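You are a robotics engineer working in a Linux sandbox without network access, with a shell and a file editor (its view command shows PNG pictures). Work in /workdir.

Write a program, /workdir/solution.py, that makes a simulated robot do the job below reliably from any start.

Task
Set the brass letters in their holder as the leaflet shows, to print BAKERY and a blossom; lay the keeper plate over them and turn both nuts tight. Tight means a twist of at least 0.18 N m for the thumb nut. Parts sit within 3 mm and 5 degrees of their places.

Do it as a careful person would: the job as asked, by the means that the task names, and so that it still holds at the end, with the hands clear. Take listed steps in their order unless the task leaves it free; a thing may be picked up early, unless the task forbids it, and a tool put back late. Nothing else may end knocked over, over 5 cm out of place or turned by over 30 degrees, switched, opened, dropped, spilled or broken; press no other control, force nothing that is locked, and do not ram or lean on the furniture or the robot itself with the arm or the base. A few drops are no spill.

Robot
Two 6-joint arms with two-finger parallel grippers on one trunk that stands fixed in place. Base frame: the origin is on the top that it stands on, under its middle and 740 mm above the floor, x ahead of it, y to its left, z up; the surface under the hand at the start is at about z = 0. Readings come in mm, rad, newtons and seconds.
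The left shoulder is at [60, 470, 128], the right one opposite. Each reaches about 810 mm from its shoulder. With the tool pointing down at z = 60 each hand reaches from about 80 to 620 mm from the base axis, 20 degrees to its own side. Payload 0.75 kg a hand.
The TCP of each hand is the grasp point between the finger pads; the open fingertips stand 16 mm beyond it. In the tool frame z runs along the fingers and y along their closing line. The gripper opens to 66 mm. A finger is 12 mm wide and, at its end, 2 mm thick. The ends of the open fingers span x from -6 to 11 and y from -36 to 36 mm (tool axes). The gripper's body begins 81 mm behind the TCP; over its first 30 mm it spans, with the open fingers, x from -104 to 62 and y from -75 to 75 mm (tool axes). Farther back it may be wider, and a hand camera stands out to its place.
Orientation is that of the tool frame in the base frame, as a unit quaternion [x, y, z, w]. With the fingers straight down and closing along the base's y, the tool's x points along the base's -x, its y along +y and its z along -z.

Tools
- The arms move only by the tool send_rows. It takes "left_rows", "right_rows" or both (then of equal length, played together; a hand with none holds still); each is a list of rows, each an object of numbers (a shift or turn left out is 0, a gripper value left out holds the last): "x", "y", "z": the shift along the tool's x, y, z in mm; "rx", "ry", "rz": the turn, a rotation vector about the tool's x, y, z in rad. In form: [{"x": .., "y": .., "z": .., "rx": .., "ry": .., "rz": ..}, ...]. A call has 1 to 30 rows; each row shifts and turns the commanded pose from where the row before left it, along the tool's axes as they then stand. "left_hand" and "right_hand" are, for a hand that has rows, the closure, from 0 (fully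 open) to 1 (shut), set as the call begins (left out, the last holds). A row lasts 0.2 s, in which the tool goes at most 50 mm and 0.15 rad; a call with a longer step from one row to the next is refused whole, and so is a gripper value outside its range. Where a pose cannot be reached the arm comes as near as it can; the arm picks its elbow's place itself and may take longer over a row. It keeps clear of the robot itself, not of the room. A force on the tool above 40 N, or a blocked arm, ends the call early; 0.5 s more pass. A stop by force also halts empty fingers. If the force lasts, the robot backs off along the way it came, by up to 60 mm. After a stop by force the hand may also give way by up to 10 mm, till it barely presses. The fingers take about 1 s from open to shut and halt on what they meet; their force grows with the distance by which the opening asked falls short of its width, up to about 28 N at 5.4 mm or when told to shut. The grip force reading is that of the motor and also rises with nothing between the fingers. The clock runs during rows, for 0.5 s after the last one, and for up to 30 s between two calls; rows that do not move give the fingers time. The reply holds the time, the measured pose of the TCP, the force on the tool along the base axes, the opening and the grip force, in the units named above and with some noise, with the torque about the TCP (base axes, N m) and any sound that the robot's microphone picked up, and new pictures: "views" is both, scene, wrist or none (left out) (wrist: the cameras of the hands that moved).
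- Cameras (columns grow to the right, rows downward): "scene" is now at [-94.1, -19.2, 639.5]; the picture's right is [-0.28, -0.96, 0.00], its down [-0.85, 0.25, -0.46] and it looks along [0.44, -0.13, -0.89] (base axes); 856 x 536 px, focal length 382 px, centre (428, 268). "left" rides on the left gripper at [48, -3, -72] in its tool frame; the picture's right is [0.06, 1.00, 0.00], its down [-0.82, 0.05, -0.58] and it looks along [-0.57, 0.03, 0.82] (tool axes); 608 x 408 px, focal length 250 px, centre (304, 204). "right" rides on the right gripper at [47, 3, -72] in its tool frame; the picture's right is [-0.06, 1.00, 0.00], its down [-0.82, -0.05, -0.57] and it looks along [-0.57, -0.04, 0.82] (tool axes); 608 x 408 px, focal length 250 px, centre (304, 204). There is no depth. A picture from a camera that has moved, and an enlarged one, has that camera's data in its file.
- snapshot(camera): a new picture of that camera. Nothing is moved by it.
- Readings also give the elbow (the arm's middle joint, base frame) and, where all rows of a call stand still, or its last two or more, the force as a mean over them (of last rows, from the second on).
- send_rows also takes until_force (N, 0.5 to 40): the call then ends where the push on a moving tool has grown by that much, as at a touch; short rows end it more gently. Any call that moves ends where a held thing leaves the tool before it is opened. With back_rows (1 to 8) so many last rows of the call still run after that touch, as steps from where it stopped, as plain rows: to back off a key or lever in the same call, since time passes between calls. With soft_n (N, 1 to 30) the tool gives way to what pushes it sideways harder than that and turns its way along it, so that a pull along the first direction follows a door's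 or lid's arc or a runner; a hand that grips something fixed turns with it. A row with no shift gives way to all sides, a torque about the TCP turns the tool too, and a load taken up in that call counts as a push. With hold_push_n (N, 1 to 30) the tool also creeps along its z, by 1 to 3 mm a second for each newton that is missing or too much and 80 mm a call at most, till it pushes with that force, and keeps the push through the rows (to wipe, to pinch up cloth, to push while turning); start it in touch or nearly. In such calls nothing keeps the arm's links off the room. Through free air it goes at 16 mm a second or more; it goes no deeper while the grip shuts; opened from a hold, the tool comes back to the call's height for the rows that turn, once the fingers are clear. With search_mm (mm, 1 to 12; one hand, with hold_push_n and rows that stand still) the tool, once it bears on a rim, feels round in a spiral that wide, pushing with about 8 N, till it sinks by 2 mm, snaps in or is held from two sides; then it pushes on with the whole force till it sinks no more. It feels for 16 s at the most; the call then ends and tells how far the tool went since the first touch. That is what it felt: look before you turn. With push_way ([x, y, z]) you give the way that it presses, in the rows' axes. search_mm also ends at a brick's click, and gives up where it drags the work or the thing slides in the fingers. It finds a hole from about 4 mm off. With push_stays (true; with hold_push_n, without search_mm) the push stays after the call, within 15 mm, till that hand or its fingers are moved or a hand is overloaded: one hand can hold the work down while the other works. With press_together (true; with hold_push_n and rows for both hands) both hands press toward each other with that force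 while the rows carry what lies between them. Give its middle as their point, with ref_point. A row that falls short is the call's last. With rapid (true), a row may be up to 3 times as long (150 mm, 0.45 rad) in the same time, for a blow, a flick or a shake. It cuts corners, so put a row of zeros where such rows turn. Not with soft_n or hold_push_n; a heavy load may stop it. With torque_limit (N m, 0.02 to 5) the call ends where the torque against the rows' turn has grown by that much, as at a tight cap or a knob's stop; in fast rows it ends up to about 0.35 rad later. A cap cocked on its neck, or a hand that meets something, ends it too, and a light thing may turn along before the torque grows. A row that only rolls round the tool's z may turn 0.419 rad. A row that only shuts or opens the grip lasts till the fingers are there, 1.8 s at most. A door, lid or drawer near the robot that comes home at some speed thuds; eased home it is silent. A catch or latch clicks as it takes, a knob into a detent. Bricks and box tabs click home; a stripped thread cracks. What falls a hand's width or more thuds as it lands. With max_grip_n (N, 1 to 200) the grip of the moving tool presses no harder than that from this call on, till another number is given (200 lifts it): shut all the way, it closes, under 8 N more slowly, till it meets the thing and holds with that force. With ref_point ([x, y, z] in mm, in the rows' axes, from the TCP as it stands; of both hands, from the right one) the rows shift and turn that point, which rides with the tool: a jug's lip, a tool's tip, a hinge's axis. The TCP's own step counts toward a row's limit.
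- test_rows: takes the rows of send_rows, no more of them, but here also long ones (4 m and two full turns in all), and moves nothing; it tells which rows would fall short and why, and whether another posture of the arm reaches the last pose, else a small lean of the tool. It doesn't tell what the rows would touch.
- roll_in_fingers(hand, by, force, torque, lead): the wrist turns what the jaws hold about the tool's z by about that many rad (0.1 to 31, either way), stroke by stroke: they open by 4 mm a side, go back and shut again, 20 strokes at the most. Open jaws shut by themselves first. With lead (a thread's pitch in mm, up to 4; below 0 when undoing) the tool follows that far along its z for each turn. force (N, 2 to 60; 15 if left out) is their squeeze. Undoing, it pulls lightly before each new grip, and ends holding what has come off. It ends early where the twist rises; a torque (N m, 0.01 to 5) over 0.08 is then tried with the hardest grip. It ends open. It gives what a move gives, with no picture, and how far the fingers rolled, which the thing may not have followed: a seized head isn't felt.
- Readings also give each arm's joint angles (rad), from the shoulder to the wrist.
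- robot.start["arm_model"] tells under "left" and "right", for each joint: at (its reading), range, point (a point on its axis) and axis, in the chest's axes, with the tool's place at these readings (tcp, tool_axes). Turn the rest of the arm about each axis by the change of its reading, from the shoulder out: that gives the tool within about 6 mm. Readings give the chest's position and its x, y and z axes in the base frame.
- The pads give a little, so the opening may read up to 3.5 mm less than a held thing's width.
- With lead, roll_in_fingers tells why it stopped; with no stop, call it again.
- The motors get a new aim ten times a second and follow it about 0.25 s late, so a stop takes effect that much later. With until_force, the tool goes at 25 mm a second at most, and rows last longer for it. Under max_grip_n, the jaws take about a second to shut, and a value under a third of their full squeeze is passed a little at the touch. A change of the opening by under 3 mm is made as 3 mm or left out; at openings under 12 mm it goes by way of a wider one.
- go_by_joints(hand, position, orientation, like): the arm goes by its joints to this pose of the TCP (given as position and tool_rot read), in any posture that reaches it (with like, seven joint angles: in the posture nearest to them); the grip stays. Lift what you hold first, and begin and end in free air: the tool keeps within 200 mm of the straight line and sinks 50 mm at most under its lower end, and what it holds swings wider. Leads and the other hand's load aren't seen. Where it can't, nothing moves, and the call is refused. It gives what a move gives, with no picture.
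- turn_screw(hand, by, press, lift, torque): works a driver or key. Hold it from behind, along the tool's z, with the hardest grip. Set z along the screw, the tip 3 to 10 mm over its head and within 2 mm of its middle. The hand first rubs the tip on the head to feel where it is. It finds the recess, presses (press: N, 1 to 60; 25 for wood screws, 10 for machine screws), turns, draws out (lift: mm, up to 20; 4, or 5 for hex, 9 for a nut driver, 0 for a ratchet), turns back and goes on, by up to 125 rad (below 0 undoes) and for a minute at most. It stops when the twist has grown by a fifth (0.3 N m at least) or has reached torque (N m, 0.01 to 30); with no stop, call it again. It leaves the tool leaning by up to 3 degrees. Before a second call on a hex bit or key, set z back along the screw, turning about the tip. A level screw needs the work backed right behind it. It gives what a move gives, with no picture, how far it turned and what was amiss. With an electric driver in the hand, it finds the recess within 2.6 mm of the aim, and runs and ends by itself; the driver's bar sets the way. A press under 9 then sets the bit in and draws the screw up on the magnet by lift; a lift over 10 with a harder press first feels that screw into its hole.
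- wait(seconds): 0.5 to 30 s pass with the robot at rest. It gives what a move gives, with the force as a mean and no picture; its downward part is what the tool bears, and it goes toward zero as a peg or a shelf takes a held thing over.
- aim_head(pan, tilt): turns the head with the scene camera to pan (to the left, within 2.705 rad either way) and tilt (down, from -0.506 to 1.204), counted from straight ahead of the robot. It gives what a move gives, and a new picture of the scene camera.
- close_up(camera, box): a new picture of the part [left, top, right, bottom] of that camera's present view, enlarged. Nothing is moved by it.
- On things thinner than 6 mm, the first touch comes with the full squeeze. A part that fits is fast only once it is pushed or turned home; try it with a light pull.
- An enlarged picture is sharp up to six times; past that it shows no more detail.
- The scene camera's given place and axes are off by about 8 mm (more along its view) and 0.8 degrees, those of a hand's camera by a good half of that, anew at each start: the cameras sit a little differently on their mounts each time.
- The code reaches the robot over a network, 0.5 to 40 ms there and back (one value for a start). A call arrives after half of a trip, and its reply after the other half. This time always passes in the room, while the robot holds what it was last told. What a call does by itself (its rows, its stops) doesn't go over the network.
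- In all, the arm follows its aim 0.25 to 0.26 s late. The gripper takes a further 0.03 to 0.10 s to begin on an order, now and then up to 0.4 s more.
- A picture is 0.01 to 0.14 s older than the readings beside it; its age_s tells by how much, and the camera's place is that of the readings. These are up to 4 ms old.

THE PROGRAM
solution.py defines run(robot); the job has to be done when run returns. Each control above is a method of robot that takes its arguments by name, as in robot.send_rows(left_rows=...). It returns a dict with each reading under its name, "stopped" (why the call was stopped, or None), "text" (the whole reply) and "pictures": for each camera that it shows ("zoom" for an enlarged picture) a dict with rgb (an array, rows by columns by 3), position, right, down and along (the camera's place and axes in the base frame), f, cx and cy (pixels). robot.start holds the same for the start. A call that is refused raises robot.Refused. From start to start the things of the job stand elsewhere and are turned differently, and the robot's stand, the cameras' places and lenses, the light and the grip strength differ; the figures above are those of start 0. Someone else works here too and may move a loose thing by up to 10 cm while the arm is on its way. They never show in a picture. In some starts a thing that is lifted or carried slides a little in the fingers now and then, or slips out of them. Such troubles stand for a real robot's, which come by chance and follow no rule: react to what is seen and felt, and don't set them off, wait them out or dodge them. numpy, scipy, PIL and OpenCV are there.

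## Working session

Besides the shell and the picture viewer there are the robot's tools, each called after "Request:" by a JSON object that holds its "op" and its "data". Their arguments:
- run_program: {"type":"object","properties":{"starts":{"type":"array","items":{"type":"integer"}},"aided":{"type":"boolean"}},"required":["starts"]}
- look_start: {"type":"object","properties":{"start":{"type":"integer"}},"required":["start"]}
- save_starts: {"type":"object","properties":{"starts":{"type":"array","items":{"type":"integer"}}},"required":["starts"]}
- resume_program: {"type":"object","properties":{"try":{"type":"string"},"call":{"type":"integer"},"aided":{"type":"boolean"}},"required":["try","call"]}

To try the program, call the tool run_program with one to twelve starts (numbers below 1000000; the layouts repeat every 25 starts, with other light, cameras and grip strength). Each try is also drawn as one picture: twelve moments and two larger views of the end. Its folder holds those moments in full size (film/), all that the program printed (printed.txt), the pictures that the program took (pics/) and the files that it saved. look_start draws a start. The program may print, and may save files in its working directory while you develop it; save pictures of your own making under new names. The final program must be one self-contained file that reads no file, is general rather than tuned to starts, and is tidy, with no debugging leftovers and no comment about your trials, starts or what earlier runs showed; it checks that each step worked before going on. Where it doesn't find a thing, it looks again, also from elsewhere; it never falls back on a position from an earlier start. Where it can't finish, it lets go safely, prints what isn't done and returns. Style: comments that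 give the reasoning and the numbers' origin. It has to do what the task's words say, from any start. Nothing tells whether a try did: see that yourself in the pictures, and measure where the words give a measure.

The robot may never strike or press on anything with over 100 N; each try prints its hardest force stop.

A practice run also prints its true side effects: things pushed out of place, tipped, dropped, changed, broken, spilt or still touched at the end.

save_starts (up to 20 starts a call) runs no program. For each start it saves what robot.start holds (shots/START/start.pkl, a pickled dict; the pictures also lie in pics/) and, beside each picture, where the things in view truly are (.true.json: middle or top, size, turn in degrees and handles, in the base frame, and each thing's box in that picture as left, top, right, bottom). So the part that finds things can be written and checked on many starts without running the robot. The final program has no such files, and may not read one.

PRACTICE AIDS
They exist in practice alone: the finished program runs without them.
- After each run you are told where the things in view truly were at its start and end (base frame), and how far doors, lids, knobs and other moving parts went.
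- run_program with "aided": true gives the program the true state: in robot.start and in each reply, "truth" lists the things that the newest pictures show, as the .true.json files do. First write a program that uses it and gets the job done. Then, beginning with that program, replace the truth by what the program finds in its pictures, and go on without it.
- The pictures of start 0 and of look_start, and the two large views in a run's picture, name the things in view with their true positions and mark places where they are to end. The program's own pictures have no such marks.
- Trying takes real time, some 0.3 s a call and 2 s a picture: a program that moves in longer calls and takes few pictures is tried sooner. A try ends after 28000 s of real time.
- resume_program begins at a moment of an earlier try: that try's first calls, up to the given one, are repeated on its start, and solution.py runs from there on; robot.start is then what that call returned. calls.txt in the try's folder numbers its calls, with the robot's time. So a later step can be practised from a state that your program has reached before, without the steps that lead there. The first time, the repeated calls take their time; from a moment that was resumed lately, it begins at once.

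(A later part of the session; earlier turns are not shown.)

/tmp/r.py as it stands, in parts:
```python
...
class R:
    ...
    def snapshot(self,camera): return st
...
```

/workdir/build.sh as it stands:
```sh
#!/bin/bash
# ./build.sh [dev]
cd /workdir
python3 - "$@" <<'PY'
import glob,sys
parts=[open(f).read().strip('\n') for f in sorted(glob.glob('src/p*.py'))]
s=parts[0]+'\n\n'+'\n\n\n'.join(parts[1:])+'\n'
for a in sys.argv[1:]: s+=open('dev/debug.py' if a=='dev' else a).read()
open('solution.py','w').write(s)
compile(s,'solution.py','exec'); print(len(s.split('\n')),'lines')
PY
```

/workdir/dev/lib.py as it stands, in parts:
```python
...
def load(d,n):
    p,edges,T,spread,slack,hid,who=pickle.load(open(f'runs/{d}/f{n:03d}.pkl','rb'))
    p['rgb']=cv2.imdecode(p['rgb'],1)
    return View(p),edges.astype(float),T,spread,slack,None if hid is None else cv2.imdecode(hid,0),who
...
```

```bash
cd /workdir && sed -n 1240,1602p solution.py
```

```text
            direct = arm is self.right and part is not LUMP and not any((lean, own, *at[:2], at[3], part.tipped))
            key = (arm.side, spin, lean, at, *np.round(thing.blob[:2, 3] / 20))
            # Costs count as millimetres of room; what costs 40 is a last resort.
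            costs = (15 * (not direct), 12 * abs(lean), abs((own + 45) % 90 - 45) / 2, 10 * self.misses[key],
                     norm(np.multiply(at[:4], (0.1, 0.3, 1, 40))), abs(wrap(heading(T @ hold @ DOWN) + np.pi / 2)) / 2,
                     40 * (righting(part, hold) is None), 40 * (spare < 0), -min(spare, 6))
            found.append((sum(costs), key, arm, T, hold, direct))
        return [way[1:] for way in sorted(found, key=lambda way: way[0])]

    def fetch(self, thing):
        """Get the thing into the right hand; False if it first had to be put within its reach."""
        self.misses["all"] += 1
        if self.misses["all"] % 3 == 0 and thing.part is not KEEPER:
            # Missed twice: it doesn't lie as it seems to.
            thing = Thing(LUMP, self.scene.ground(thing.blob), thing.blob)
        self.scene.loose = [other for other in self.scene.loose if apart(other.blob, thing.blob) > 12]
        part, boxes = thing.part, self.scene.obstacles(keeper=thing.part is not KEEPER)
        for play, (key, arm, T, hold, direct) in itertools.product((7, 2), self.ways(thing, boxes)[:50]):
            if not arm.reaches(arm.expected(T) @ hold, self.scene.leaflet, play):
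                continue
            spot = None if direct else self.free_spot(arm, part, hold, boxes)
            if direct or spot is not None:
                self.misses[key] += 1
                try:
                    self.pick(arm, part, T, hold)
                except Shortfall:
                    self.misses["all"] -= 1  # that is no sign that it lies otherwise
                    raise
                self.misses.clear()
                if not direct:
                    self.put_down(arm, spot)
                return direct
        raise Trouble(f"no hand can get at the {part.name}")

    # ----- blocks and keeper

    def sight_holder(self, arm, view, holder, first):
        """The holder's pose from its own edges and the glyphs that are set."""
        seated, hidden = self.scene.seated, arm.hidden(view)
        glyphs = [placed(T, part.mark) for part, T in seated]
        if first and seated:
            holder = search(view, np.concatenate(glyphs), holder, 18, 1.5, fan(6, 1))[0]
        elif first:
            holder = search(view, HOLDER.mark[HOLDER.mark[:, 0, 0] > 40], holder, 18, 0.8, fan(6, 1))[0]
            holder = fit(view, HOLDER.mark, holder, TILTED, 2.5, hidden)[0]
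        edges = placed(self.scene.cover, KEEPER.edges) if self.scene.covered else HOLDER.edges
        edges = edges[view.shows(carry(holder, edges[:, 0]))]
        behind = view.cover([carry(holder @ T, solid) for part, T in seated for solid in part.solids])
        edges = edges[behind[tuple(view.project(carry(holder, edges[:, 0]))[:, ::-1].astype(int).T)] == 0]
        # The arm's tilt error hardly changes over a short way, and one picture tells it only to a degree.
        spread, slack = (TILTED, 2) if first else ([3, 3, 3, 0.003, 0.003, 0.02], 1.2)
        # Only the pocket's end and a stud tell an empty holder's place lengthwise; the load may have hidden them.
        guesses = [holder @ shift(x) for x in ((0,) if seated or first else (0, -3, 3, -6, 6))]
        holder, quality = best_fit(view, np.concatenate([edges, *glyphs]), guesses, spread, slack, hidden)
        if quality < 0.4:
            raise Trouble("the hand's camera doesn't make out the holder")
        return arm.level(holder, heading(self.scene.holder))

    def observe(self, arm, holder, first=False, down=False):
        """Load and holder from one picture, so that the arm's errors drop out."""
        view = arm.look(carry(arm.tool, (14, 0, 20)), 1.0 if first else 2.0)
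        self.check_grip(arm, None if first else view, down)
        return self.sight_holder(arm, view, holder, first)

    def approach(self, arm, place):
        """Carry the load to this place in the holder's axes; returns the holder as the hand sees it."""
        goal = raised(self.scene.holder @ place @ inv(arm.grip), 6 * self.variant)
        self.travel(arm, raised(goal, 10))
        arm.settle(goal)
        return self.observe(arm, self.scene.holder, True)

    def align(self, arm, holder, place, tolerance):
        """Correct until all corners of the load are within the tolerance (along, across) of this place."""
        corners = arm.load.body
        for _ in range(8):
            arm.settle(holder @ place @ inv(arm.grip))
            holder = self.observe(arm, holder)
            if (np.abs(carry(inv(holder @ place) @ arm.held, corners) - corners)[:, :2] < tolerance).all():
                break
        return holder

    def set_block(self, thing):
        if not self.fetch(thing):
            return
        arm, place = self.right, slot(self.scene.seated, thing.part)

        def tool_at(x, z):
            return holder @ place @ shift(x, 0, z) @ inv(arm.grip)

        # An empty holder is known by its end, which shows only from further along.
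        holder = self.approach(arm, place @ shift(0 if self.scene.seated else 40, 0, RELIEF + 14))
        for _ in range(4):
            # The whole row has 1.5 mm of play. So each block comes down beside its neighbour and, once
            # its foot is in, pushes the row together: the soft joints turn 4 mm too far into some 5 N.
            # The last has to lean on its neighbour before it meets the rim.
            holder = self.align(arm, holder, place @ shift(-2.5, 0, RELIEF + 4), (1.5, 0.8))
            entry = [(2.5, DEPTH + 4), (3, DEPTH)] if thing.part is LINE[-1] else [(-1, DEPTH + 1), (0, 3)]
            arm.move([tool_at(*at) for at in [(-2.5, RELIEF - 3), *entry, (4, 2.5), (3, 0), (2, -2)]], 4)
            holder = self.observe(arm, holder, down=True)
            if (inv(holder @ place) @ arm.held)[2, 3] < DEPTH / 2.5:
                return self.let_go(arm)
            # Up and away from the neighbour, so as not to drag it along.
            arm.move([tool_at(-5, 6), tool_at(-5, RELIEF + 14)], 10)
        raise Trouble(f"the {thing.part.name} doesn't go home")

    def sink_keeper(self, arm, holder, goal):
        """Lower the keeper over the blocks; True if both its ends got past their faces."""
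        def ends():
            return carry(inv(self.observe(arm, holder)) @ arm.held, [(WINDOW[0], 0, 0), (-WINDOW[0], 0, 0)])[:, 2]

        # In short stages: pressed onto the blocks with 10 N it would twist out of the fingers.
        for z in (10, 7, 4):
            arm.move([raised(goal, z)], 4)
            if arm.tool[2, 3] > goal[2, 3] + z + 2.5 and arm.lift < -6:
                break
        right, left = ends()
        if abs(right - left) > 4:
            # One end hangs on its block. The other is on its stud, which limits a push lengthwise.
            push = shift(*holder[:3, 0] * 12 * np.sign(right - left))
            arm.move([raised(goal, 4), push @ raised(goal, 4), raised(goal, 4)], 4)
            right, left = ends()
        return max(right, left) < FACE - DEPTH - 3.5

    def examine_keeper(self, T):
        """The pose of a keeper that fell or was moved. It may lean on something, which shows only from close by."""
        boxes = self.scene.obstacles()
        planes = [self.scene.seen_at(T, z) @ turn(x=a) @ turn(y=b)
                  for z in (6, 18, 30) for a in fan(40, 10) for b in fan(6, 6)]
        # From over one end, it shows whole between the open fingers.
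        for arm, y, x, spin in itertools.product((self.right, self.left), (0, -40, 40), (85, 50), (0, np.pi)):
            lookout = shift(*T[:2, 3], CRUISE + 10 * self.variant) @ turn(z=heading(T) + spin) @ shift(x, y) @ DOWN
            if room_for(arm, lookout, OPEN, boxes) > 0 and arm.reaches(lookout, self.scene.leaflet, 4):
                self.travel(arm, lookout)
                arm.set_opening(OPEN)
                view = arm.look(T[:3, 3], 1.0)
                guesses = [search(view, KEEPER.mark, plane, (25, 40), 0.6, fan(6, 2))[0] for plane in planes]
                found, quality = best_fit(view, KEEPER_ENDS, guesses, [8, 8, 8, 0.1, 0.1, 0.1], 3, arm.hidden(view))
                self.park(arm)
                if quality > 0.74:
                    return found
        raise Trouble("no hand's camera makes out how the keeper lies")

    def lay_keeper(self):
        arm, scene = self.right, self.scene
        if norm(carry(scene.keeper, KEEPER.body) - carry(scene.rest, KEEPER.body), axis=1).max() > 5:
            scene.place_keeper(self.examine_keeper(scene.keeper))
        if not self.fetch(Thing(KEEPER, scene.keeper, scene.keeper)):
            return
        # Its holes clear the studs by 1 mm and its window the row by 1.2 mm: aim between the two. Seen at
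        # a slant, its rounded edges put it 1.2 mm too far off. The wrist rolls 0.007 rad on as it sinks.
        middle = shift(-1.2, np.mean([T[1, 3] for _, T in self.scene.seated]) / 2) @ turn(z=-0.007)
        holder = self.approach(arm, raised(middle, RELIEF - DEPTH + 13))
        for aside in (0, 0, -1.2, 1.2, -0.6, 0.6):
            place = shift(aside) @ middle
            holder = self.align(arm, holder, raised(place, RELIEF - DEPTH + 3), (0.7, 0.9))
            goal = holder @ place @ inv(arm.grip)
            if self.sink_keeper(arm, holder, goal):
                arm.move([raised(goal, 2)], 4)
                return self.let_go(arm)
            arm.draw_up(18)
        raise Trouble("the keeper doesn't go home")

    # ----- the nuts

    def sweep(self, arm, x):
        """The headings, first and last, between which the hand can turn a nut on this stud."""
        stud = shift(*carry(self.scene.holder, (x, 0, THICK)))
        outward = np.arctan2(*(stud[:2, 3] - SHOULDERS[arm.side][:2])[::-1])
        tall = [box for box in self.scene.obstacles() if box[1][2] > 50]
        runs = itertools.groupby(outward - np.arange(0.4, 5.9, 0.1),
                                 lambda a: room_for(arm, stud @ turn(z=a) @ grasp(NUT), OPEN, tall) > 0)
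        headings = max((list(run) for free, run in runs if free), key=len, default=[])
        if len(headings) < 20:
            raise Trouble("the hand has no room to turn the nut")
        return headings[3 * self.variant], headings[-1]

    def sight_stud(self, arm, holder, x):
        """The place of a stud's tip in the holder's axes, as this hand sees both."""
        view = arm.look(carry(holder, (x, 0, STUD_TOP)), 4)
        guesses = [holder @ shift(x + a, b) for a in np.arange(-4.5, 5, 1.5) for b in (-1.5, 0, 1.5)]
        T, quality = best_fit(view, STUD_TIP, guesses, LEVEL, 0.5)
        if quality < 0.58:
            raise Trouble("the stud's tip is not in sight")
        return shift(*carry(inv(holder) @ T, (0, 0, STUD_TOP)))

    def stays(self, arm):
        """True if the nut between the fingers stands a light pull; else it is lifted off its stud."""
        arm.load = None                 # in its thread it must not be carried off: the holder would come along
        down, level = arm.aim, arm.tool[2, 3]
        # The first 8 mm or so of a lift only take up the joints' friction, which reads as 3 to 5 N.
        # The holder would come up from about 12 N on.
        for lift in range(4, 30, 2):
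            arm.command([raised(down, lift)], 4)
            if arm.lift > 8:
                break
            if arm.tool[2, 3] > level + 5:
                arm.load = NUT
                arm.rise(20)
                return False
        arm.command([raised(down, 2)], 6)
        return True

    def catches(self, arm, tip):
        """Lower the nut on the stud's tip and turn it a little; True if it then stays there."""
        # It sinks by 1.1 mm to the thread; the rest of the way presses it there with some 6 N.
        arm.move([tip @ shift(z=-2.7) @ inv(arm.grip)], 3)
        axis, arm.load = shift(*arm.held[:3, 3]), None
        arm.command([axis @ turn(z=-a) @ inv(axis) @ arm.aim for a in np.arange(0.1, FIRST_TURN, 0.1)], 3)
        return self.stays(arm)

    def turn_over(self, arm):
        """A nut takes the thread from one side only, and both look alike. From one lean to the
        other the hand turns it by 80 degrees, so it is stood on its rim halfway."""
        stages = [(part, grasp(part, lean=LEAN), part.resting(turn(y=-LEAN - LOW_LEAN))) for part in (NUT, *NUT.lying)]
        uses = [(arm, part, attitude, hold) for part, hold, turned in stages for attitude in (turned, shift())]
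        spot = self.spot_for([*uses, (arm, NUT, shift(), inv(arm.grip))], self.scene.obstacles())
        if spot is None:
            raise Trouble("there is no room to turn the nut over")
        self.put_down(arm, spot)
        for part, hold, turned in stages:
            self.pick(arm, part, spot, hold)
            self.put_down(arm, spot @ turned)

    def start_nut(self, thing, x):
        """Set a nut on its stud and give it a first turn, so that it stays there."""
        if not self.fetch(thing):
            return
        arm = self.right
        first, last = self.sweep(arm, x)
        # Along the row, the glyphs show between the fingers.
        along = np.clip(-np.pi / 2 - 0.15 * self.variant, last + FIRST_TURN, first)
        facing = turn(z=along - heading(self.scene.holder))
        # First from where the glyphs show; then from beside the stud, which the nut would hide.
        holder = self.approach(arm, shift(x - np.sign(x) * 30, 0, STUD_TOP + 18) @ facing)
        arm.settle(holder @ shift(x, 0, STUD_TOP + 10) @ facing @ shift(-17) @ inv(arm.grip))
        holder = self.observe(arm, holder)
        tip = self.sight_stud(arm, holder, x) @ facing
        # The chamfer takes the nut from 1.2 mm off; if it didn't, try round about.
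        for aside in ((0.4, 0), (0.4, 0), (1.6, 0), (-0.8, 0), (0.4, 1.2), (0.4, -1.2)):
            holder = self.align(arm, holder, tip @ shift(*aside, 3), (0.5, 0.5))
            if self.catches(arm, holder @ tip @ shift(*aside)):
                return self.let_go(arm)
            if tilt(DOWN @ arm.grip) > 0.1:
                raise Trouble("the nut has tilted in the fingers")
        self.turn_over(arm)
        raise Trouble("the nut didn't catch its thread")

    def grip_nut(self, arm):
        arm.set_opening(0)
        if not 2 * NUT_RADIUS - 4 < arm.opening < 2 * NUT_RADIUS + 2:
            raise Trouble("the fingers missed the nut")

    def run_down(self, arm, T, sweep):
        """Spin the nut at T down to the keeper, in strokes of this angle; returns where it then is."""
        hold = grasp(SET_NUT)
        T = self.reach(arm, SET_NUT, T, hold)
        start = arm.wrist
        for _ in range(int(9 * 2 * np.pi / sweep) + 2):  # 7 mm of thread, and some to spare
            self.grip_nut(arm)
            seated = arm.roll(sweep - (arm.wrist - start), 0.2, TIGHT * 0.8)
            sunk = PITCH * (arm.wrist - start) / (2 * np.pi)
            if seated:
                self.let_go(arm)
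                return raised(T, -sunk)
            self.tight.clear()          # the keeper may settle, so the other nut is tried again
            arm.set_opening(2 * NUT_RADIUS + 2 * SPARE)
            arm.roll(start - arm.wrist, 0.4)
            arm.command([raised(arm.aim, -sunk)], 5)
            # Fingertips that sank onto the keeper would rub there and feign a tight nut.
            T = self.sight(arm, SET_NUT, raised(T, -sunk), False)
            if apart(arm.tool, T @ hold) > 3 or not -2.5 < (arm.tool - T @ hold)[2, 3] < 1.5:
                arm.move([raised(arm.tool, 30)], 15)
                T = self.reach(arm, SET_NUT, T, hold)
        self.grip_nut(arm)
        arm.grip = inv(hold)
        if not self.stays(arm):
            self.turn_over(arm)
        raise Trouble("the nut didn't come down")

    def tighten(self, x):
        arm = self.right
        first, last = self.sweep(arm, x)
        T = self.run_down(arm, shift(*self.scene.nuts[x][:3, 3]) @ turn(z=first), first - last)
        # The last twist: slowly, and on the middle of the pads, where they slip only at some 0.35 N m.
        # The stop on torque leaves the joints' friction out. A weak grip gets a smaller margin.
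        for margin in (1.6, 1.4, 1.25, 1.1):
            T = self.reach(arm, SET_NUT, T, grasp(SET_NUT, middle=PAD))
            self.grip_nut(arm)
            tight = arm.roll(0.6, 0.02, margin * TIGHT, PAD)
            self.let_go(arm)
            if tight:
                return self.tight.add(x)
        raise Trouble("the nut doesn't get tight")

    # ----- the whole

    def undone(self):
        scene = self.scene
        steps = [f"set the {part.name}" for part in LINE[len(scene.seated):]]
        steps += [] if scene.covered else ["lay the keeper on"]
        for x, side in ((STUD, "right"), (-STUD, "left")):
            # A nut that is down shows 5 mm over the holder, one that is just started 12 mm.
            down = x in scene.nuts and scene.nuts[x][2, 3] < HOLDER_TOP + 9
            steps += [] if down and x in self.tight else [f"tighten the {side} nut"]
        return steps

    def step(self):
        """Do the first thing that the survey shows to be undone."""
        scene = self.scene
        x = STUD if "tighten the right nut" in self.undone() else -STUD
        if len(scene.seated) < len(LINE):
            self.set_block(scene.find(LINE[len(scene.seated)]))
        elif not scene.covered:
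            self.lay_keeper()
        elif x in scene.nuts:
            self.tighten(x)
        else:
            self.start_nut(scene.find(NUT, 2 - len(scene.nuts)), x)

    def withdraw(self, arm):
        """Put down what the hand still holds, and park it."""
        if arm.load is not None and arm.opening > EMPTY:
            arm.rise(np.clip(CRUISE - arm.tool[2, 3], 0, 35))
            self.put_down(arm, self.free_spot(arm, arm.load, inv(arm.grip), self.scene.obstacles()))
        elif arm.shut:
            self.let_go(arm)
        self.park(arm)

    def abandon(self, arm):
        """The last resort: lower the load where it is, till it touches, and let go."""
        if arm.load is not None:
            with contextlib.suppress(Trouble):
                arm.command([raised(arm.aim, -arm.held[2, 3] - 10)], 8, until_force=10)
        self.let_go(arm)

    def run(self):
        setbacks = Trouble, self.link.robot.Refused, ValueError, cv2.error  # the last two: a fit that ran wild
        rounds = collections.Counter()  # by the steps that are left
        while max(rounds.values(), default=0) < 12:
            try:
                for arm in (self.left, self.right):
                    self.withdraw(arm)
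                    self.prepare(arm)
                self.scene.survey()
                if not self.undone():
                    return print("Done.")
                self.step()
                self.variant = 0
            except setbacks as trouble:
                print(f"Trying again: {trouble}.")
                self.variant = (self.variant + 1) % 3
            rounds[tuple(self.undone())] += 1
        for arm in (self.left, self.right):
            try:
                self.withdraw(arm)
            except setbacks:
                with contextlib.suppress(*setbacks):
                    self.abandon(arm)
        print("Not done: " + ", ".join(self.undone()))


def run(robot):
    Job(robot).run()
```

```bash
cd /workdir && ls runs/075_start1029 | head -20; ls runs/075_start1029/pics | wc -l; grep -n "" runs/075_start1029/calls.txt | sed -n 1,3p | cut -c1-300; grep -n -i "left the tool\|stopped" runs/075_start1029/calls.txt | cut -c1-300 | head; cat runs/075_start1029/printed.txt | head -20
```

```text
calls.txt
film
film.png
pics
printed.txt
solution.py
1238
1:1 0.0 s snapshot
2:2 0.1 s snapshot
3:3 0.8 s send_rows
Trying again: the left arm stopped in row 10 (left hand): the held thing left the tool.
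Trying again: no hand can get at the fallen part.
Trying again: the E is not in sight.
Trying again: no hand can get at the fallen part.
Trying again: the right arm stopped in row 1 (right hand): the force on the tool passed its limit at 40 N (the readings are from after the stop).
Trying again: no hand can get at the fallen part.
Trying again: no hand can get at the fallen part.
Trying again: no hand can get at the fallen part.
Trying again: no hand can get at the fallen part.
Trying again: no hand can get at the fallen part.
Trying again: no hand can get at the fallen part.
Trying again: no hand can get at the fallen part.
Not done: set the E, set the R, set the Y, set the blossom, lay the keeper on, tighten the right nut, tighten the left nut
```

```bash
cd /workdir && cat dev/debug.py; ls dev; ls shots | tr '\n' ' '
```

```text
# ===== dev-only instrumentation =====
import sys, time, traceback, pickle
np.set_printoptions(precision=1, suppress=True, linewidth=220)
_LOG = open("log.txt", "w"); _J = {}; _RAW = True; _N = [0, 0]
def log(*a):
    j = _J.get("j"); print(f"[{_N[1]} t{j.link.readings['t']:.0f}]" if j else "", *a, file=_LOG); _LOG.flush()
def fmt(T): return f"{T[:3,3]} r{np.degrees(rotvec(T))}"
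def ypr(T): return f"{T[:3,3]} h{np.degrees(heading(T)):.1f} tilt{np.degrees(np.cross(UP,T[:3,2]))[:2]}"
_fit = fit
def fit(view, edges, T, spread, slack, hidden=None, prior=None):
    R, q = _fit(view, edges, T, spread, slack, hidden, prior)
    who = sys._getframe(1).f_code.co_name
    if who not in ("<genexpr>", "calibrate", "identify", "inspect_holder", "find_keeper"):
        _N[0] += 1
        k = 2; im = cv2.resize(view.rgb[..., ::-1], None, fx=k, fy=k, interpolation=cv2.INTER_CUBIC)
        c = crossings(view, edges, R, 2, hidden)
        if c is not None:
            for (u, v), ok in zip(c[1], (c[4] * (np.abs(c[3]) < 1.3)).max(1) > 0.25):
                cv2.circle(im, (int((u + .5) * k), int((v + .5) * k)), 1, (255, 0, 0) if ok else (0, 0, 255), -1)
        cv2.putText(im, f"{_N[0]} {who} q{q:.2f}", (5, 25), 0, 0.9, (255, 255, 255), 2)
        cv2.imwrite(f"f{_N[0]:03d}.jpg", im, [1, 80])
        pickle.dump((dict(rgb=cv2.imencode(".png", view.rgb)[1], position=view.T[:3, 3], right=view.T[:3, 0], down=view.T[:3, 1], along=view.T[:3, 2], f=view.f, cx=view.centre[0] + .5, cy=view.centre[1] + .5), edges.astype(np.float32), T, spread, slack, None if hidden is None else cv2.imencode(".png", hidden)[1], who), open(f"f{_N[0]:03d}.pkl", "wb")) if _RAW else None
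        log(f"  fit{_N[0]} {who} q{q:.2f} d {fmt(inv(T) @ R)}")
    return R, q
_best_fit = best_fit
def best_fit(view, edges, guesses, *a, **k):
    if sys._getframe(1).f_code.co_name != "sight_holder": return _best_fit(view, edges, guesses, *a, **k)
    def sight_holder(T): return fit(view, edges, T, *a, **k)
    return sight_holder(max(guesses, key=lambda T: _fit(view, edges, T, *a, **k)[1]) if len(guesses) > 1 else guesses[0])
_search = search
def search(view, mark, T, reach, scale, angles):
    R, s = _search(view, mark, T, reach, scale, angles)
    who = sys._getframe(1).f_code.co_name
    if who not in ("<listcomp>", "identify", "calibrate", "inspect_holder", "find_keeper"): log(f"  search {who} s{s:.2f} d {fmt(inv(T) @ R)}")
    return R, s
def _wrap(cls, name, after=None, before=None):
    f = getattr(cls, name)
    def g(self, *a, **k):
        if before: before(self, *a, **k)
        r = f(self, *a, **k)
        if after: after(self, r, *a, **k)
        return r
    setattr(cls, name, g)
def _count(s, r, name, **k):
    _N[1] += 1
    if name not in ("test_rows", "close_up", "aim_head", "send_rows", "snapshot", "wait") or r.get("stopped") or "sound" in r["text"] or "heard" in r["text"] or "out of reach" in r["text"] or k.keys() & {"search_mm", "hold_push_n"}:
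        log("  reply", name, {a: b for a, b in k.items() if "rows" not in a}, "|", " ".join(l for l in r["text"].split("\n") if not l.startswith(("left_", "right_", "chest", "head", "t:")))[:500])
_wrap(Link, "call", _count)
def _F(s): return np.array(s.link.readings[s.side + "_ft_force"])
_wrap(Arm, "settle", lambda s, r, T: log(f" settle {s.side} {T[:3,3]} err {(s.tool-T)[:3,3]} r{np.degrees(rotvec(s.tool@inv(T)))} lead {s.lead[:3]} F{_F(s)}"))
_wrap(Arm, "move", lambda s, r, p, *a: log(f" move {s.side} {p[-1][:3,3]} err {(s.tool-p[-1])[:3,3]} r{np.degrees(rotvec(s.tool@inv(p[-1])))} F{_F(s)}"))
_wrap(Arm, "set_opening", lambda s, r, w: log(f" opening {w:.1f} -> {s.opening} f{s.link.readings[s.side+'_finger_force']}"))
_wrap(Arm, "calibrate", lambda s, r: log(f"calibrate {s.side} {s.calibrated} {s.mount[:3,3]}"))
_wrap(Arm, "level", lambda s, r, T, *a: log(f"  level {ypr(r)} bias {np.degrees(rotvec(s.bias))}" + (f" load {fmt(inv(r)@s.tool@s.grip)}" if s.load else "")))
_wrap(Job, "check_grip", lambda s, r, arm, *a, **k: log(f"  grip {fmt(DOWN@arm.grip)} w{arm.opening}"))
_wrap(Job, "pick", before=lambda s, arm, part, T, hold: log(f"PICK {arm.side} {part.name} {ypr(T)} hold {fmt(hold@DOWN)}"))
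_wrap(Job, "put_down", before=lambda s, arm, T, *a: log(f"PUT {arm.side} {'source' if T is None else ypr(T)}"))
_wrap(Arm, "roll", lambda s, r, a, st, t=None, about=0: log(f"NUT tw{t:.2f}{'+' if r else '-'}" if about else f"  roll {a:.2f} {r} {s.tool[:3,3]} M{np.array(s.link.readings[s.side+'_torque'])*100}"))
_wrap(Arm, "reaches", lambda s, r, g, l, p: None if r else log(f"  noreach {s.side} {ypr(g@DOWN)} {p} {s.link.readings['text'][-110:]}"))
_wrap(Job, "observe", lambda s, r, arm, h, first=False, down=False: log(f"DOWN {(inv(r)@arm.tool@arm.grip)[:3,3] - slot(s.scene.seated, arm.load)[:3,3]}") if down and arm.load is not KEEPER and (inv(r)@arm.tool@arm.grip)[2,3] < 2 else log(f"DOWN {np.r_[(inv(r)@arm.tool@arm.grip)[:3,3], np.degrees(rotvec(inv(r)@arm.tool@arm.grip))]}") if arm.load is KEEPER and (inv(r)@arm.tool@arm.grip)[2,3] < 15.5 else None)

def _sv(s, r, *a):
    log(f"SURVEY holder {ypr(s.holder)} keeper {None if s.keeper is None else ypr(s.keeper)} cov {s.covered} nuts {[(inv(s.holder)@T)[:3,3] for T in s.nuts.values()]} leaflet {ypr(s.leaflet)}")
    log("   seated", " ".join(f"{p.name[:2]}:{T[0,3]-slot(s.seated[:i],p)[0,3]:.2f},{T[1,3]:.1f},{np.degrees(heading(T)):.1f}" for i, (p, T) in enumerate(s.seated)))
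    log("   loose", " ".join(f"{t.part.name[:3] if t.part else '?'}:{t.T[0,3]:.0f},{t.T[1,3]:.0f},{np.degrees(heading(t.T)):.0f}" for t in s.loose))
_wrap(Scene, "survey", _sv)
_tinit = Trouble.__init__
def _ti(s, *a): log("TROUBLE", *a); _tinit(s, *a)
Trouble.__init__ = _ti
def run(robot):
    j = _J["j"] = Job(robot); t0 = time.process_time()
    try: j.run()
    except SystemExit: pass
    except Exception: traceback.print_exc(file=sys.stdout); traceback.print_exc(file=_LOG)
    log("END cpu", time.process_time() - t0)
_wrap(Job, "catches", lambda s, r, arm, tip: log(f"NUT catch {r}"))
_wrap(Arm, "command", lambda s, r, aims, *a, **k: log(f"  pull {s.tool[:3,3]} F{_F(s)}") if sys._getframe(2).f_code.co_name == "stays" else None)
_wrap(Scene, "seek", lambda s, r, w: log(f"NUT seek {w.name} {r and ypr(r.T)}"))
_wrap(Scene, "find_fallen", lambda s, r, w: log(f"NUT seek fallen {w.name} " + (f"{r.part.name} tipped {r.part.tipped:.2f} {ypr(r.T)}" if r else "none")))
_wrap(Job, "sight_stud", lambda s, r, arm, h, x: log(f"NUT tip {r[:3,3]}"))
an2.py
blk0.pkl
bundle.py
c1.py
cal.pkl
debug.py
drift.py
e1.py
e2.py
e3.py
e4.py
e5.py
e6.py
err.py
exb.py
exb2.py
exc.py
exd.py
exe.py
exk.py
exk2.py
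exk3.py
exk4.py
explib.py
geo1.py
geo10.py
geo11.py
geo12.py
geo13.py
geo14.py
geo2.py
geo3.py
geo4.py
geo5.py
geo6.py
geo7.py
geo7b.py
geo8.py
geo9.py
geo9b.py
glyph0.pkl
glyph_table.txt
glyphs.py
hold0.pkl
hold1.pkl
inj.py
k1.py
k2.py
kfit.py
kin.py
lay.py
lib.py
m1.py
n1.py
n2.py
n3.py
n4.py
qs.py
roll.pkl
strip.py
sub.py
sv.py
t1.pkl
t1.py
t2.py
t3.py
t4.py
t5.py
t6.py
t7.py
t8.py
vcore.py
0 1 10 1004 1008 1013 1014 1018 1019 1029 1038 1043 1054 1063 1068 1079 1088 11 1104 1113 1129 1138 1163 1188 12 13 138 14 15 16 17 18 19 2 20 21 22 23 24 25 26 27 28 29 3 30 31 32 33 34 35 36 37 38 39 4 5 6 7 8 9 
```

```bash
cd /workdir && awk '{print}' runs/075_start1029/calls.txt | sed -n 135,215p | tr '\n' ';'; echo; ls runs/075_start1029/pics | grep png | sed -n 60,160p | tr '\n' ' '
```

```text
135 200.9 s send_rows;136 201.6 s send_rows;137 204.4 s send_rows;138 205.7 s send_rows;139 211.0 s send_rows;140 212.9 s send_rows;141 213.9 s aim_head;142 215.6 s close_up;143 215.8 s close_up;144 215.9 s close_up;145 216.7 s close_up;146 217.6 s test_rows;147 223.3 s send_rows;148 225.0 s send_rows;149 227.1 s send_rows;150 227.1 s close_up;151 229.1 s send_rows;152 229.1 s close_up;153 230.3 s send_rows;154 231.2 s send_rows;155 233.1 s send_rows;156 234.4 s send_rows;157 234.4 s close_up;158 241.1 s send_rows;159 245.2 s send_rows;160 247.1 s send_rows;161 247.1 s close_up;162 247.1 s close_up;163 249.2 s send_rows;164 249.2 s close_up;165 251.1 s send_rows;166 251.1 s close_up;167 253.9 s send_rows;168 253.9 s close_up;169 256.3 s send_rows;170 257.6 s send_rows;171 262.9 s send_rows;172 264.8 s send_rows;173 265.8 s aim_head;174 267.6 s close_up;175 267.8 s close_up;176 267.9 s close_up;177 268.8 s test_rows;178 269.2 s test_rows;179 269.2 s test_rows;180 275.7 s send_rows;181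 279.0 s send_rows;182 280.9 s send_rows;183 282.8 s send_rows;184 282.9 s close_up;185 284.8 s send_rows;186 284.8 s close_up;187 286.0 s send_rows;188 287.9 s send_rows;189 289.2 s send_rows;190 289.2 s close_up;191 292.1 s send_rows;192 294.0 s send_rows;193 295.1 s send_rows;194 301.6 s send_rows;195 303.5 s send_rows;196 306.1 s send_rows;197 307.1 s aim_head;198 308.7 s close_up;199 308.9 s close_up;200 309.0 s close_up;201 309.7 s close_up;202 310.4 s close_up;203 311.1 s close_up;204 318.2 s aim_head;205 318.2 s close_up;206 318.9 s close_up;207 319.5 s close_up;208 320.1 s close_up;209 320.8 s close_up;210 321.5 s close_up;211 321.5 s close_up;212 321.6 s close_up;213 322.2 s close_up;214 322.9 s close_up;215 323.6 s close_up;
153_zoom.png 166_scene.png 167_zoom.png 168_zoom.png 169_zoom.png 170_zoom.png 176_zoom.png 178_zoom.png 183_zoom.png 188_zoom.png 189_zoom.png 191_zoom.png 193_zoom.png 196_zoom.png 201_scene.png 202_zoom.png 203_zoom.png 204_zoom.png 213_zoom.png 215_zoom.png 219_zoom.png 227_scene.png 228_zoom.png 229_zoom.png 230_zoom.png 231_zoom.png 232_zoom.png 233_zoom.png 234_scene.png 235_zoom.png 236_zoom.png 237_zoom.png 238_zoom.png 239_zoom.png 240_zoom.png 241_zoom.png 242_zoom.png 243_zoom.png 244_zoom.png 245_zoom.png 246_zoom.png 247_scene.png 248_zoom.png 249_zoom.png 250_zoom.png 251_zoom.png 252_zoom.png 253_zoom.png 254_zoom.png 255_zoom.png 256_zoom.png 257_zoom.png 258_zoom.png 259_scene.png 260_zoom.png 261_zoom.png 262_zoom.png 263_zoom.png 264_zoom.png 265_zoom.png 266_zoom.png 267_zoom.png 268_zoom.png 269_zoom.png 270_zoom.png 329_scene.png 330_zoom.png 331_zoom.png 332_zoom.png 333_scene.png 334_zoom.png 335_zoom.png 336_zoom.png 337_zoom.png 338_zoom.png 339_zoom.png 340_zoom.png 341_zoom.png 342_zoom.png 343_zoom.png 344_zoom.png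 345_zoom.png 346_zoom.png 347_scene.png 348_zoom.png 349_zoom.png 350_zoom.png 351_zoom.png 352_zoom.png 353_zoom.png 354_zoom.png 355_zoom.png 356_zoom.png 357_zoom.png 358_zoom.png 359_scene.png 360_zoom.png 361_zoom.png 362_zoom.png 363_zoom.png 364_zoom.png 
```

```bash
cd /workdir && cp solution.py /tmp/clean_075.py && cat > solution.py <<'E'
import numpy as np
def run(robot):
    r=robot.start
    print(r['text'][:1500])
    for t in r.get('truth',[]): print(t)
    r=robot.aim_head(pan=1.0,tilt=1.2)
    for t in r.get('truth',[]): print(t)
    robot.snapshot(camera='left')
E
cat runs/075_start1029/pics/213_zoom.json runs/075_start1029/pics/219_zoom.json
```

```text
{"position": [-56.1, 223.8, 131.4], "right": [-0.9592, -0.2818, 0.0217], "down": [-0.2216, 0.7975, 0.5612], "along": [-0.1755, 0.5335, -0.8274], "f": 623.6, "cx": 274.5, "cy": 327.0, "age_s": 0.051}{"position": [-48.0, 227.8, 143.6], "right": [-0.94, -0.3407, -0.0169], "down": [-0.2809, 0.745, 0.6051], "along": [-0.1936, 0.5736, -0.7959], "f": 623.6, "cx": 240.2, "cy": 264.5, "age_s": 0.034}
```

Request:
{"op": "resume_program", "data": {"try": "075_start1029", "call": 191, "aided": true}}

```text
start 1029: the program ran to its end; ended at 294 s after 2 calls; force stops 0; side effects: type e on the floor; picture: runs/076_start1029/film.png
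truly, at the start (base frame, mm): letter b block middle [64.0, 183.0, 12.0], turned 141.0 degrees; letter a block middle [285.0, -376.0, 12.0], turned -165.0 degrees; letter k block middle [6.0, 84.0, 12.0], turned 52.0 degrees; letter e block middle [-66.0, 266.0, 12.0], turned 14.0 degrees; letter r block middle [208.0, -307.0, 12.0], turned 176.0 degrees; letter y block middle [232.0, 182.0, 12.0], turned 156.0 degrees; blossom block middle [46.0, -255.0, 12.0], turned -167.0 degrees; keeper plate middle [225.0, -60.0, 17.0], turned -90.0 degrees; thumb nut middle [187.0, 93.0, 5.0], turned -57.0 degrees; thumb nut middle [285.0, -47.0, 5.0], turned -77.0 degrees; leaflet middle [440.0, -62.0, 133.0], turned -96.0 degrees; keeper rest middle [225.0, -60.0, 7.0], turned -90.0 degrees; type holder middle [110.0, -60.0, 20.0], turned -90.0 degrees; gold foil reel middle [510.0, -390.0, 50.0], turned 90.0 degrees; silver foil reel middle [490.0, -470.0, 30.0], turned 90.0 degrees; letter p block middle [20.0, 130.0, 12.0], turned -86.0 degrees
truly, at the end (base frame, mm): letter b block middle [110.0, -121.0, 26.0], turned -90.0 degrees; letter a block middle [109.0, -102.0, 26.0], turned -90.0 degrees; letter k block middle [109.0, -81.0, 26.0], turned -90.0 degrees; letter r block middle [208.0, -307.0, 12.0], turned 176.0 degrees; letter y block middle [232.0, 182.0, 12.0], turned 156.0 degrees; keeper plate middle [225.0, -60.0, 17.0], turned -90.0 degrees; thumb nut middle [187.0, 93.0, 5.0], turned -57.0 degrees; thumb nut middle [285.0, -47.0, 5.0], turned -77.0 degrees; letter p block middle [20.0, 130.0, 12.0], turned -86.0 degrees; silver foil reel middle [490.0, -470.0, 30.0], turned 90.0 degrees; gold foil reel middle [510.0, -390.0, 50.0], turned 90.0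 degrees; type holder middle [110.0, -61.0, 20.0], turned -90.0 degrees; brown slice lid middle [257.0, -759.0, 16.0], turned -170.0 degrees; keeper rest middle [225.0, -60.0, 7.0], turned -90.0 degrees; cake slice blank right ear middle [59.0, 660.0, 1.0], turned to -0.0 degrees (shut 107.0, open 0.0)
truly, parts that move: cake slice blank right side turns from 90 (shut) to 0 (open) degrees: -0 at the start, -0 to -0 on the way, -0 at the end; cake slice blank right ear turns from 107 (shut) to 0 (open) degrees: -0 at the start, -0 to -0 on the way, -0 at the end
 28.0, 23.0], 'yaw': -85.0, 'tilt': 0, 'foot_top_z': [0.0, 23.0]}
{'name': 'type holder', 'centre': [110.0, -61.0, 20.0], 'size': [235.0, 52.0, 28.0], 'yaw': -90.0, 'tilt': 0, 'foot_top_z': [6.0, 34.0]}
{'name': 'brown slice lid', 'centre': [257.0, -759.0, 16.0], 'size': [68.0, 91.0, 32.0], 'yaw': -170.0, 'tilt': 0, 'foot_top_z': [0.0, 33.0]}
{'name': 'letter b block', 'centre': [110.0, -121.0, 26.0], 'size': [18.0, 28.0, 23.0], 'yaw': -90.0, 'tilt': 0, 'foot_top_z': [14.0, 37.0]}
{'name': 'letter a block', 'centre': [109.0, -102.0, 26.0], 'size': [20.0, 28.0, 23.0], 'yaw': -90.0, 'tilt': 0, 'foot_top_z': [14.0, 37.0]}
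{'name': 'letter k block', 'centre': [109.0, -81.0, 26.0], 'size': [21.0, 28.0, 23.0], 'yaw': -90.0, 'tilt': 0, 'foot_top_z': [14.0, 37.0]}
{'name': 'letter r block', 'centre': [208.0, -307.0, 12.0], 'size': [20.0, 28.0, 23.0], 'yaw': 176.0, 'tilt': 0, 'foot_top_z': [0.0, 23.0]}
{'name': 'letter y block', 'centre': [232.0, 182.0, 12.0], 'size': [20.0, 28.0, 23.0], 'yaw': 156.0, 'tilt': 0, 'foot_top_z': [0.0, 23.0]}
{'name': 'keeper plate', 'centre': [225.0, -60.0, 17.0], 'size': [235.0, 48.0, 5.0], 'yaw': -90.0, 'tilt': 0, 'foot_top_z': [14.0, 19.0]}
{'name': 'thumb nut', 'centre': [187.0, 93.0, 5.0], 'size': [26.0, 26.0, 10.0], 'yaw': -57.0, 'tilt': 0, 'foot_top_z': [0.0, 11.0]}
{'name': 'thumb nut', 'centre': [285.0, -47.0, 5.0], 'size': [26.0, 26.0, 10.0], 'yaw': -77.0, 'tilt': 0, 'foot_top_z': [0.0, 11.0]}
{'name': 'letter p block', 'centre': [20.0, 130.0, 12.0], 'size': [17.0, 28.0, 23.0], 'yaw': -86.0, 'tilt': 0, 'foot_top_z': [0.0, 23.0]}
{'name': 'silver foil reel', 'centre': [490.0, -470.0, 30.0], 'size': [54.0, 54.0, 60.0], 'yaw': 90.0, 'tilt': 0, 'foot_top_z': [0.0, 60.0]}
{'name': 'gold foil reel', 'centre': [510.0, -390.0, 50.0], 'size': [54.0, 54.0, 100.0], 'yaw': 90.0, 'tilt': 0, 'foot_top_z': [0.0, 100.0]}
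{'name': 'type holder', 'centre': [110.0, -61.0, 20.0], 'size': [235.0, 52.0, 28.0], 'yaw': -90.0, 'tilt': 0, 'foot_top_z': [6.0, 34.0]}
{'name': 'keeper rest', 'centre': [225.0, -60.0, 7.0], 'size': [150.0, 56.0, 14.0], 'yaw': -90.0, 'tilt': 0, 'foot_top_z': [0.0, 14.0]}
{'name': 'cake slice blank right ear', 'centre': [59.0, 660.0, 1.0], 'handles': [[43.0, 659.0, 1.0]], 'moves': 'turns', 'axis': [-0.3, 0.95, 0.0], 'pivot': [82.0, 665.0, 1.0], 'now': -0.0, 'shut_open': [107.0, 0.0]}
{'name': 'green ribbon reel', 'centre': [510.0, -745.0, 14.0], 'size': [86.0, 86.0, 28.0], 'yaw': 90.0, 'tilt': 0, 'foot_top_z': [0.0, 28.0]}
```

```bash
cd /workdir && head -c 1800 runs/076_start1029/printed.txt; ls runs/076_start1029/pics; ls runs/075_start1029/film
```

```text
t: 292.1
left_position: [-30.0, 257.6, 85.2]
left_tool_rot: [0.953, -0.3, -0.016, -0.029]
left_ft_force: [-0.7, 1.9, 1.4]
left_torque: [-0.05, 0.01, 0.06]
left_gripper_width: 0.0
left_finger_force: 23.7
left_joint angles: [1.943, -0.258, 0.0, 2.349, 0.038, 1.107, -1.827]
left_elbow: [67.1, 488.0, 433.0]
right_position: [264.9, -469.0, 218.0]
right_tool_rot: [-0.015, 1.0, 0.001, 0.007]
right_ft_force: [0.6, -0.6, 0.3]
right_torque: [0.03, 0.03, 0.07]
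right_gripper_width: 41.2
right_finger_force: 0.1
right_joint angles: [0.002, -0.522, 0.0, 2.093, 0.003, 1.557, -0.03]
right_elbow: [-38.1, -470.0, 418.2]
left joints allow a turn about the tool's z of: [1.222, -4.887]
chest position: [-0.0, -0.1, 128.0]
chest axes: [[1.0, 0.0, 0.0], [0.0, 1.0, 0.0], [0.0, 0.0, 1.0]]
head pan, tilt: [-0.051, 1.201]
heard: thud
stopped in row 10 (left hand): the held thing left the tool; the commanded pose is now the measured one
{'name': 'letter b block', 'centre': [110.0, -121.0, 26.0], 'size': [18.0, 28.0, 23.0], 'yaw': -90.0, 'tilt': 0, 'foot_top_z': [14.0, 37.0]}
{'name': 'letter a block', 'centre': [109.0, -102.0, 26.0], 'size': [20.0, 28.0, 23.0], 'yaw': -90.0, 'tilt': 0, 'foot_top_z': [14.0, 37.0]}
{'name': 'letter k block', 'centre': [109.0, -81.0, 26.0], 'size': [21.0, 28.0, 23.0], 'yaw': -90.0, 'tilt': 0, 'foot_top_z': [14.0, 37.0]}
{'name': 'letter e block', 'centre': [-18.0, 536.0, -691.0], 'size': [17.0, 28.0, 23.0], 'yaw': 65.0, 'tilt': 67, 'foot_top_z': [-709.0, -673.0]}
{'name': 'letter r block', 'centre': [208.0, -307.0, 12.0], 'size': [20.0, 28.0, 23.0], 'yaw': 176.0, 'tilt': 0, 'foot_top_z': [0.0, 23.0]}
{'name': 'letter y block', 'centre': [232.0, 182.0, 12.0], 'size': [20.0, 28.0, 23.0], 'yaw': 156.0, 'tilt': 0, 'foot_top_z': [0.0, 23.0]}
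{'name': 'blossom block', 'centr225_scene.json
225_scene.png
226_left.json
226_left.png
00_0s.png
01_79s.png
02_167s.png
03_302s.png
04_422s.png
05_505s.png
06_615s.png
07_702s.png
08_757s.png
09_813s.png
10_867s.png
11_890s.png
```

View /workdir/runs/076_start1029/film.png

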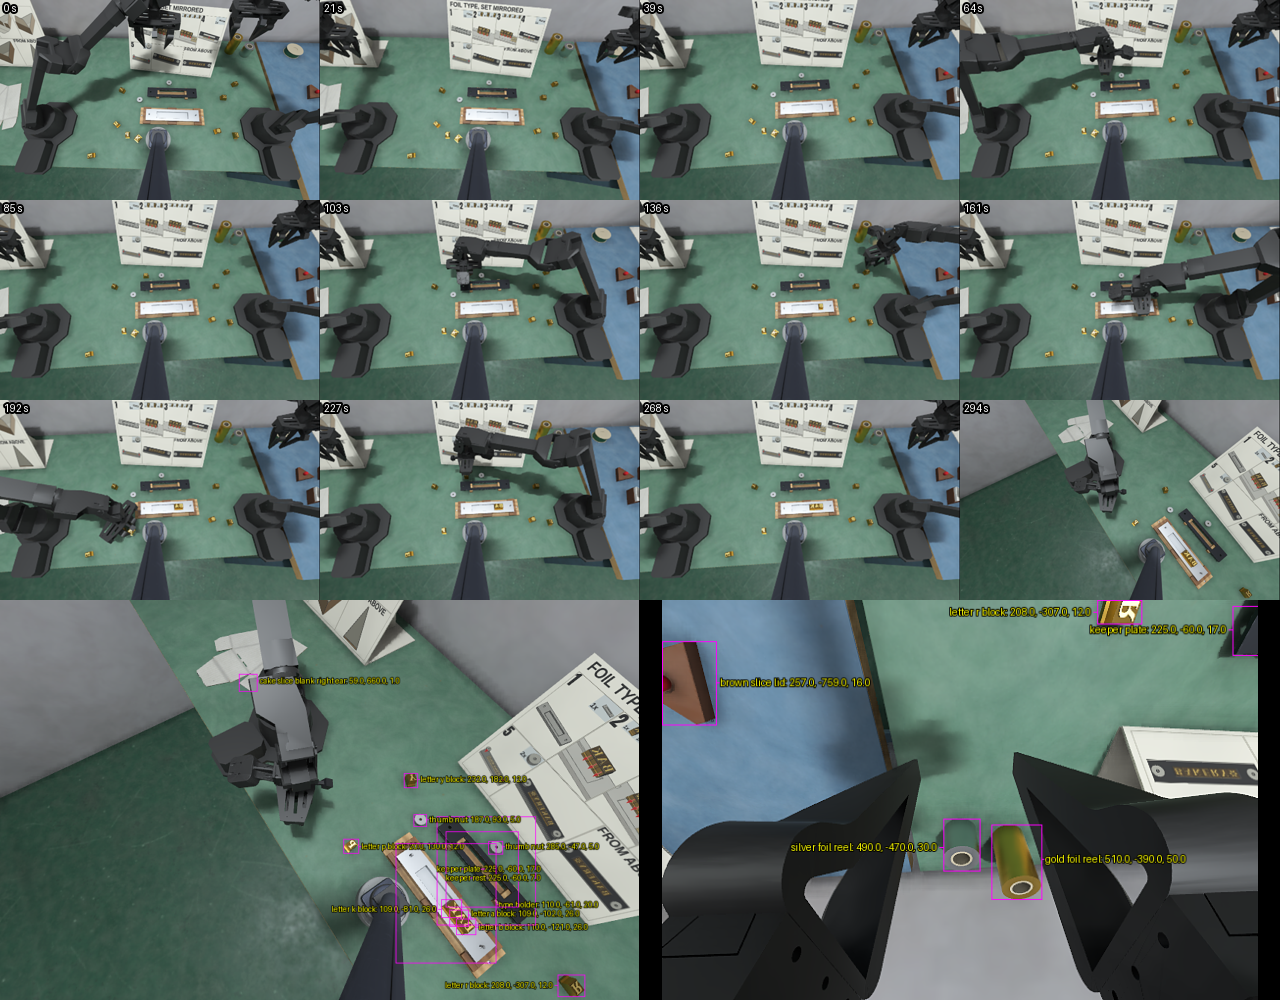

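```bash
cd /workdir && python - <<'E'
import json,glob
for s in range(25):
    seen={}
    for f in glob.glob(f'shots/{s}/pics/*.true.json'):
        d=json.load(open(f))
        d=d if isinstance(d,list) else d.get('things',d)
        for t in d:
            n=t['name']
            if ('letter' in n or 'blossom' in n or 'nut' in n) and n[7] not in 'pf':
                c=t.get('centre') or t.get('middle'); seen[(n,round(c[0]))]=c
    print(s,[(k[0][:8],c[0],c[1]) for k,c in seen.items() if c[0]<10])
E
./build.sh dev
```

```text
0 [('letter a', -9.0, -131.0)]
1 [('letter b', 1.0, 225.0), ('letter a', 2.0, -267.0)]
2 [('blossom ', 3.0, -160.0)]
3 [('letter a', 3.0, -226.0), ('letter e', -11.0, 82.0)]
4 [('letter k', 6.0, 84.0), ('letter e', -66.0, 266.0)]
5 [('letter a', 0.0, -235.0), ('letter e', -27.0, 105.0)]
6 []
7 []
8 [('letter b', 6.0, 199.0), ('letter a', -27.0, -233.0)]
9 []
10 []
11 [('thumb nu', 0.0, 186.0)]
12 []
13 [('letter r', 7.0, -187.0)]
14 []
15 [('letter a', -62.0, -54.0), ('thumb nu', -31.0, -332.0)]
16 []
17 [('letter k', -1.0, 114.0), ('letter r', -2.0, -189.0)]
18 []
19 [('letter r', 1.0, -123.0)]
20 [('letter a', -14.0, -137.0)]
21 [('letter e', 4.0, 138.0)]
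22 [('letter y', 7.0, 86.0)]
23 [('letter r', 3.0, -109.0)]
24 [('thumb nu', -41.0, -163.0)]
1685 lines
```

Request:
{"op": "run_program", "data": {"starts": [1029], "aided": true}}

```text
start 1029: the program ran to its end; ended at 1469 s after 875 calls; force stops 0; side effects: none; picture: runs/077_start1029/film.png
truly, at the start (base frame, mm): letter b block middle [64.0, 183.0, 12.0], turned 141.0 degrees; letter a block middle [285.0, -376.0, 12.0], turned -165.0 degrees; letter k block middle [6.0, 84.0, 12.0], turned 52.0 degrees; letter e block middle [-66.0, 266.0, 12.0], turned 14.0 degrees; letter r block middle [208.0, -307.0, 12.0], turned 176.0 degrees; letter y block middle [232.0, 182.0, 12.0], turned 156.0 degrees; blossom block middle [46.0, -255.0, 12.0], turned -167.0 degrees; keeper plate middle [225.0, -60.0, 17.0], turned -90.0 degrees; thumb nut middle [187.0, 93.0, 5.0], turned -57.0 degrees; thumb nut middle [285.0, -47.0, 5.0], turned -77.0 degrees; leaflet middle [440.0, -62.0, 133.0], turned -96.0 degrees; keeper rest middle [225.0, -60.0, 7.0], turned -90.0 degrees; type holder middle [110.0, -60.0, 20.0], turned -90.0 degrees; gold foil reel middle [510.0, -390.0, 50.0], turned 90.0 degrees; silver foil reel middle [490.0, -470.0, 30.0], turned 90.0 degrees; letter p block middle [20.0, 130.0, 12.0], turned -86.0 degrees
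truly, at the end (base frame, mm): letter b block middle [109.0, -121.0, 26.0], turned -90.0 degrees; letter a block middle [109.0, -102.0, 26.0], turned -90.0 degrees; letter k block middle [109.0, -81.0, 26.0], turned -90.0 degrees; letter e block middle [109.0, -62.0, 26.0], turned -90.0 degrees; letter r block middle [109.0, -43.0, 26.0], turned -90.0 degrees; letter y block middle [109.0, -24.0, 26.0], turned -90.0 degrees; blossom block middle [109.0, -4.0, 26.0], turned -90.0 degrees; keeper plate middle [109.0, -62.0, 24.0], turned -90.0 degrees; thumb nut middle [109.0, 42.0, 32.0], turned 59.0 degrees; thumb nut middle [109.0, -163.0, 32.0], turned -112.0 degrees; silver foil reel middle [490.0, -470.0, 30.0], turned 90.0 degrees; gold foil reel middle [510.0, -390.0, 50.0], turned 90.0 degrees; cake slice blank right side middle [168.0, 692.0, 1.0], turned to -0.0 degrees (shut 90.0, open 0.0); letter f block middle [30.0, -330.0, 12.0], turned -85.0 degrees; cake slice blank right ear middle [59.0, 660.0, 1.0], turned to -0.0 degrees (shut 107.0, open 0.0); brown slice lid middle [257.0, -759.0, 16.0], turned -170.0 degrees
truly, parts that move: cake slice blank right side turns from 90 (shut) to 0 (open) degrees: -0 at the start, -0 to -0 on the way, -0 at the end; cake slice blank right ear turns from 107 (shut) to 0 (open) degrees: -0 at the start, -0 to -0 on the way, -0 at the end
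Trying again: the Y is not where it was.
Trying again: the left arm stopped in row 6 (left hand): the held thing left the tool.
Done.
```

```bash
cd /workdir && python - <<'E'
import cv2,numpy as np,glob
d='runs/075_start1029/pics/'
ims=[cv2.resize(cv2.imread(d+f'{k}_zoom.png'),(320,200)) for k in (228,229,230,231,232,233,334,335,336,337,338,339)]
g=np.vstack([np.hstack(ims[i:i+4]) for i in (0,4,8)])
s=cv2.imread(d+'227_scene.png'); s=cv2.resize(s,(1280,801))
cv2.imwrite('pics/a.png',np.vstack([g,s]))
E
grep -n "send_rows" runs/075_start1029/calls.txt | sed -n '/^19[4-9]\|^[2-9][0-9][0-9]:/p' | head -40 | tr '\n' ';'
```

```text
194:194 301.6 s send_rows;195:195 303.5 s send_rows;196:196 306.1 s send_rows;447:447 495.6 s send_rows;448:448 496.4 s send_rows;449:449 501.9 s send_rows;450:450 503.8 s send_rows;
```

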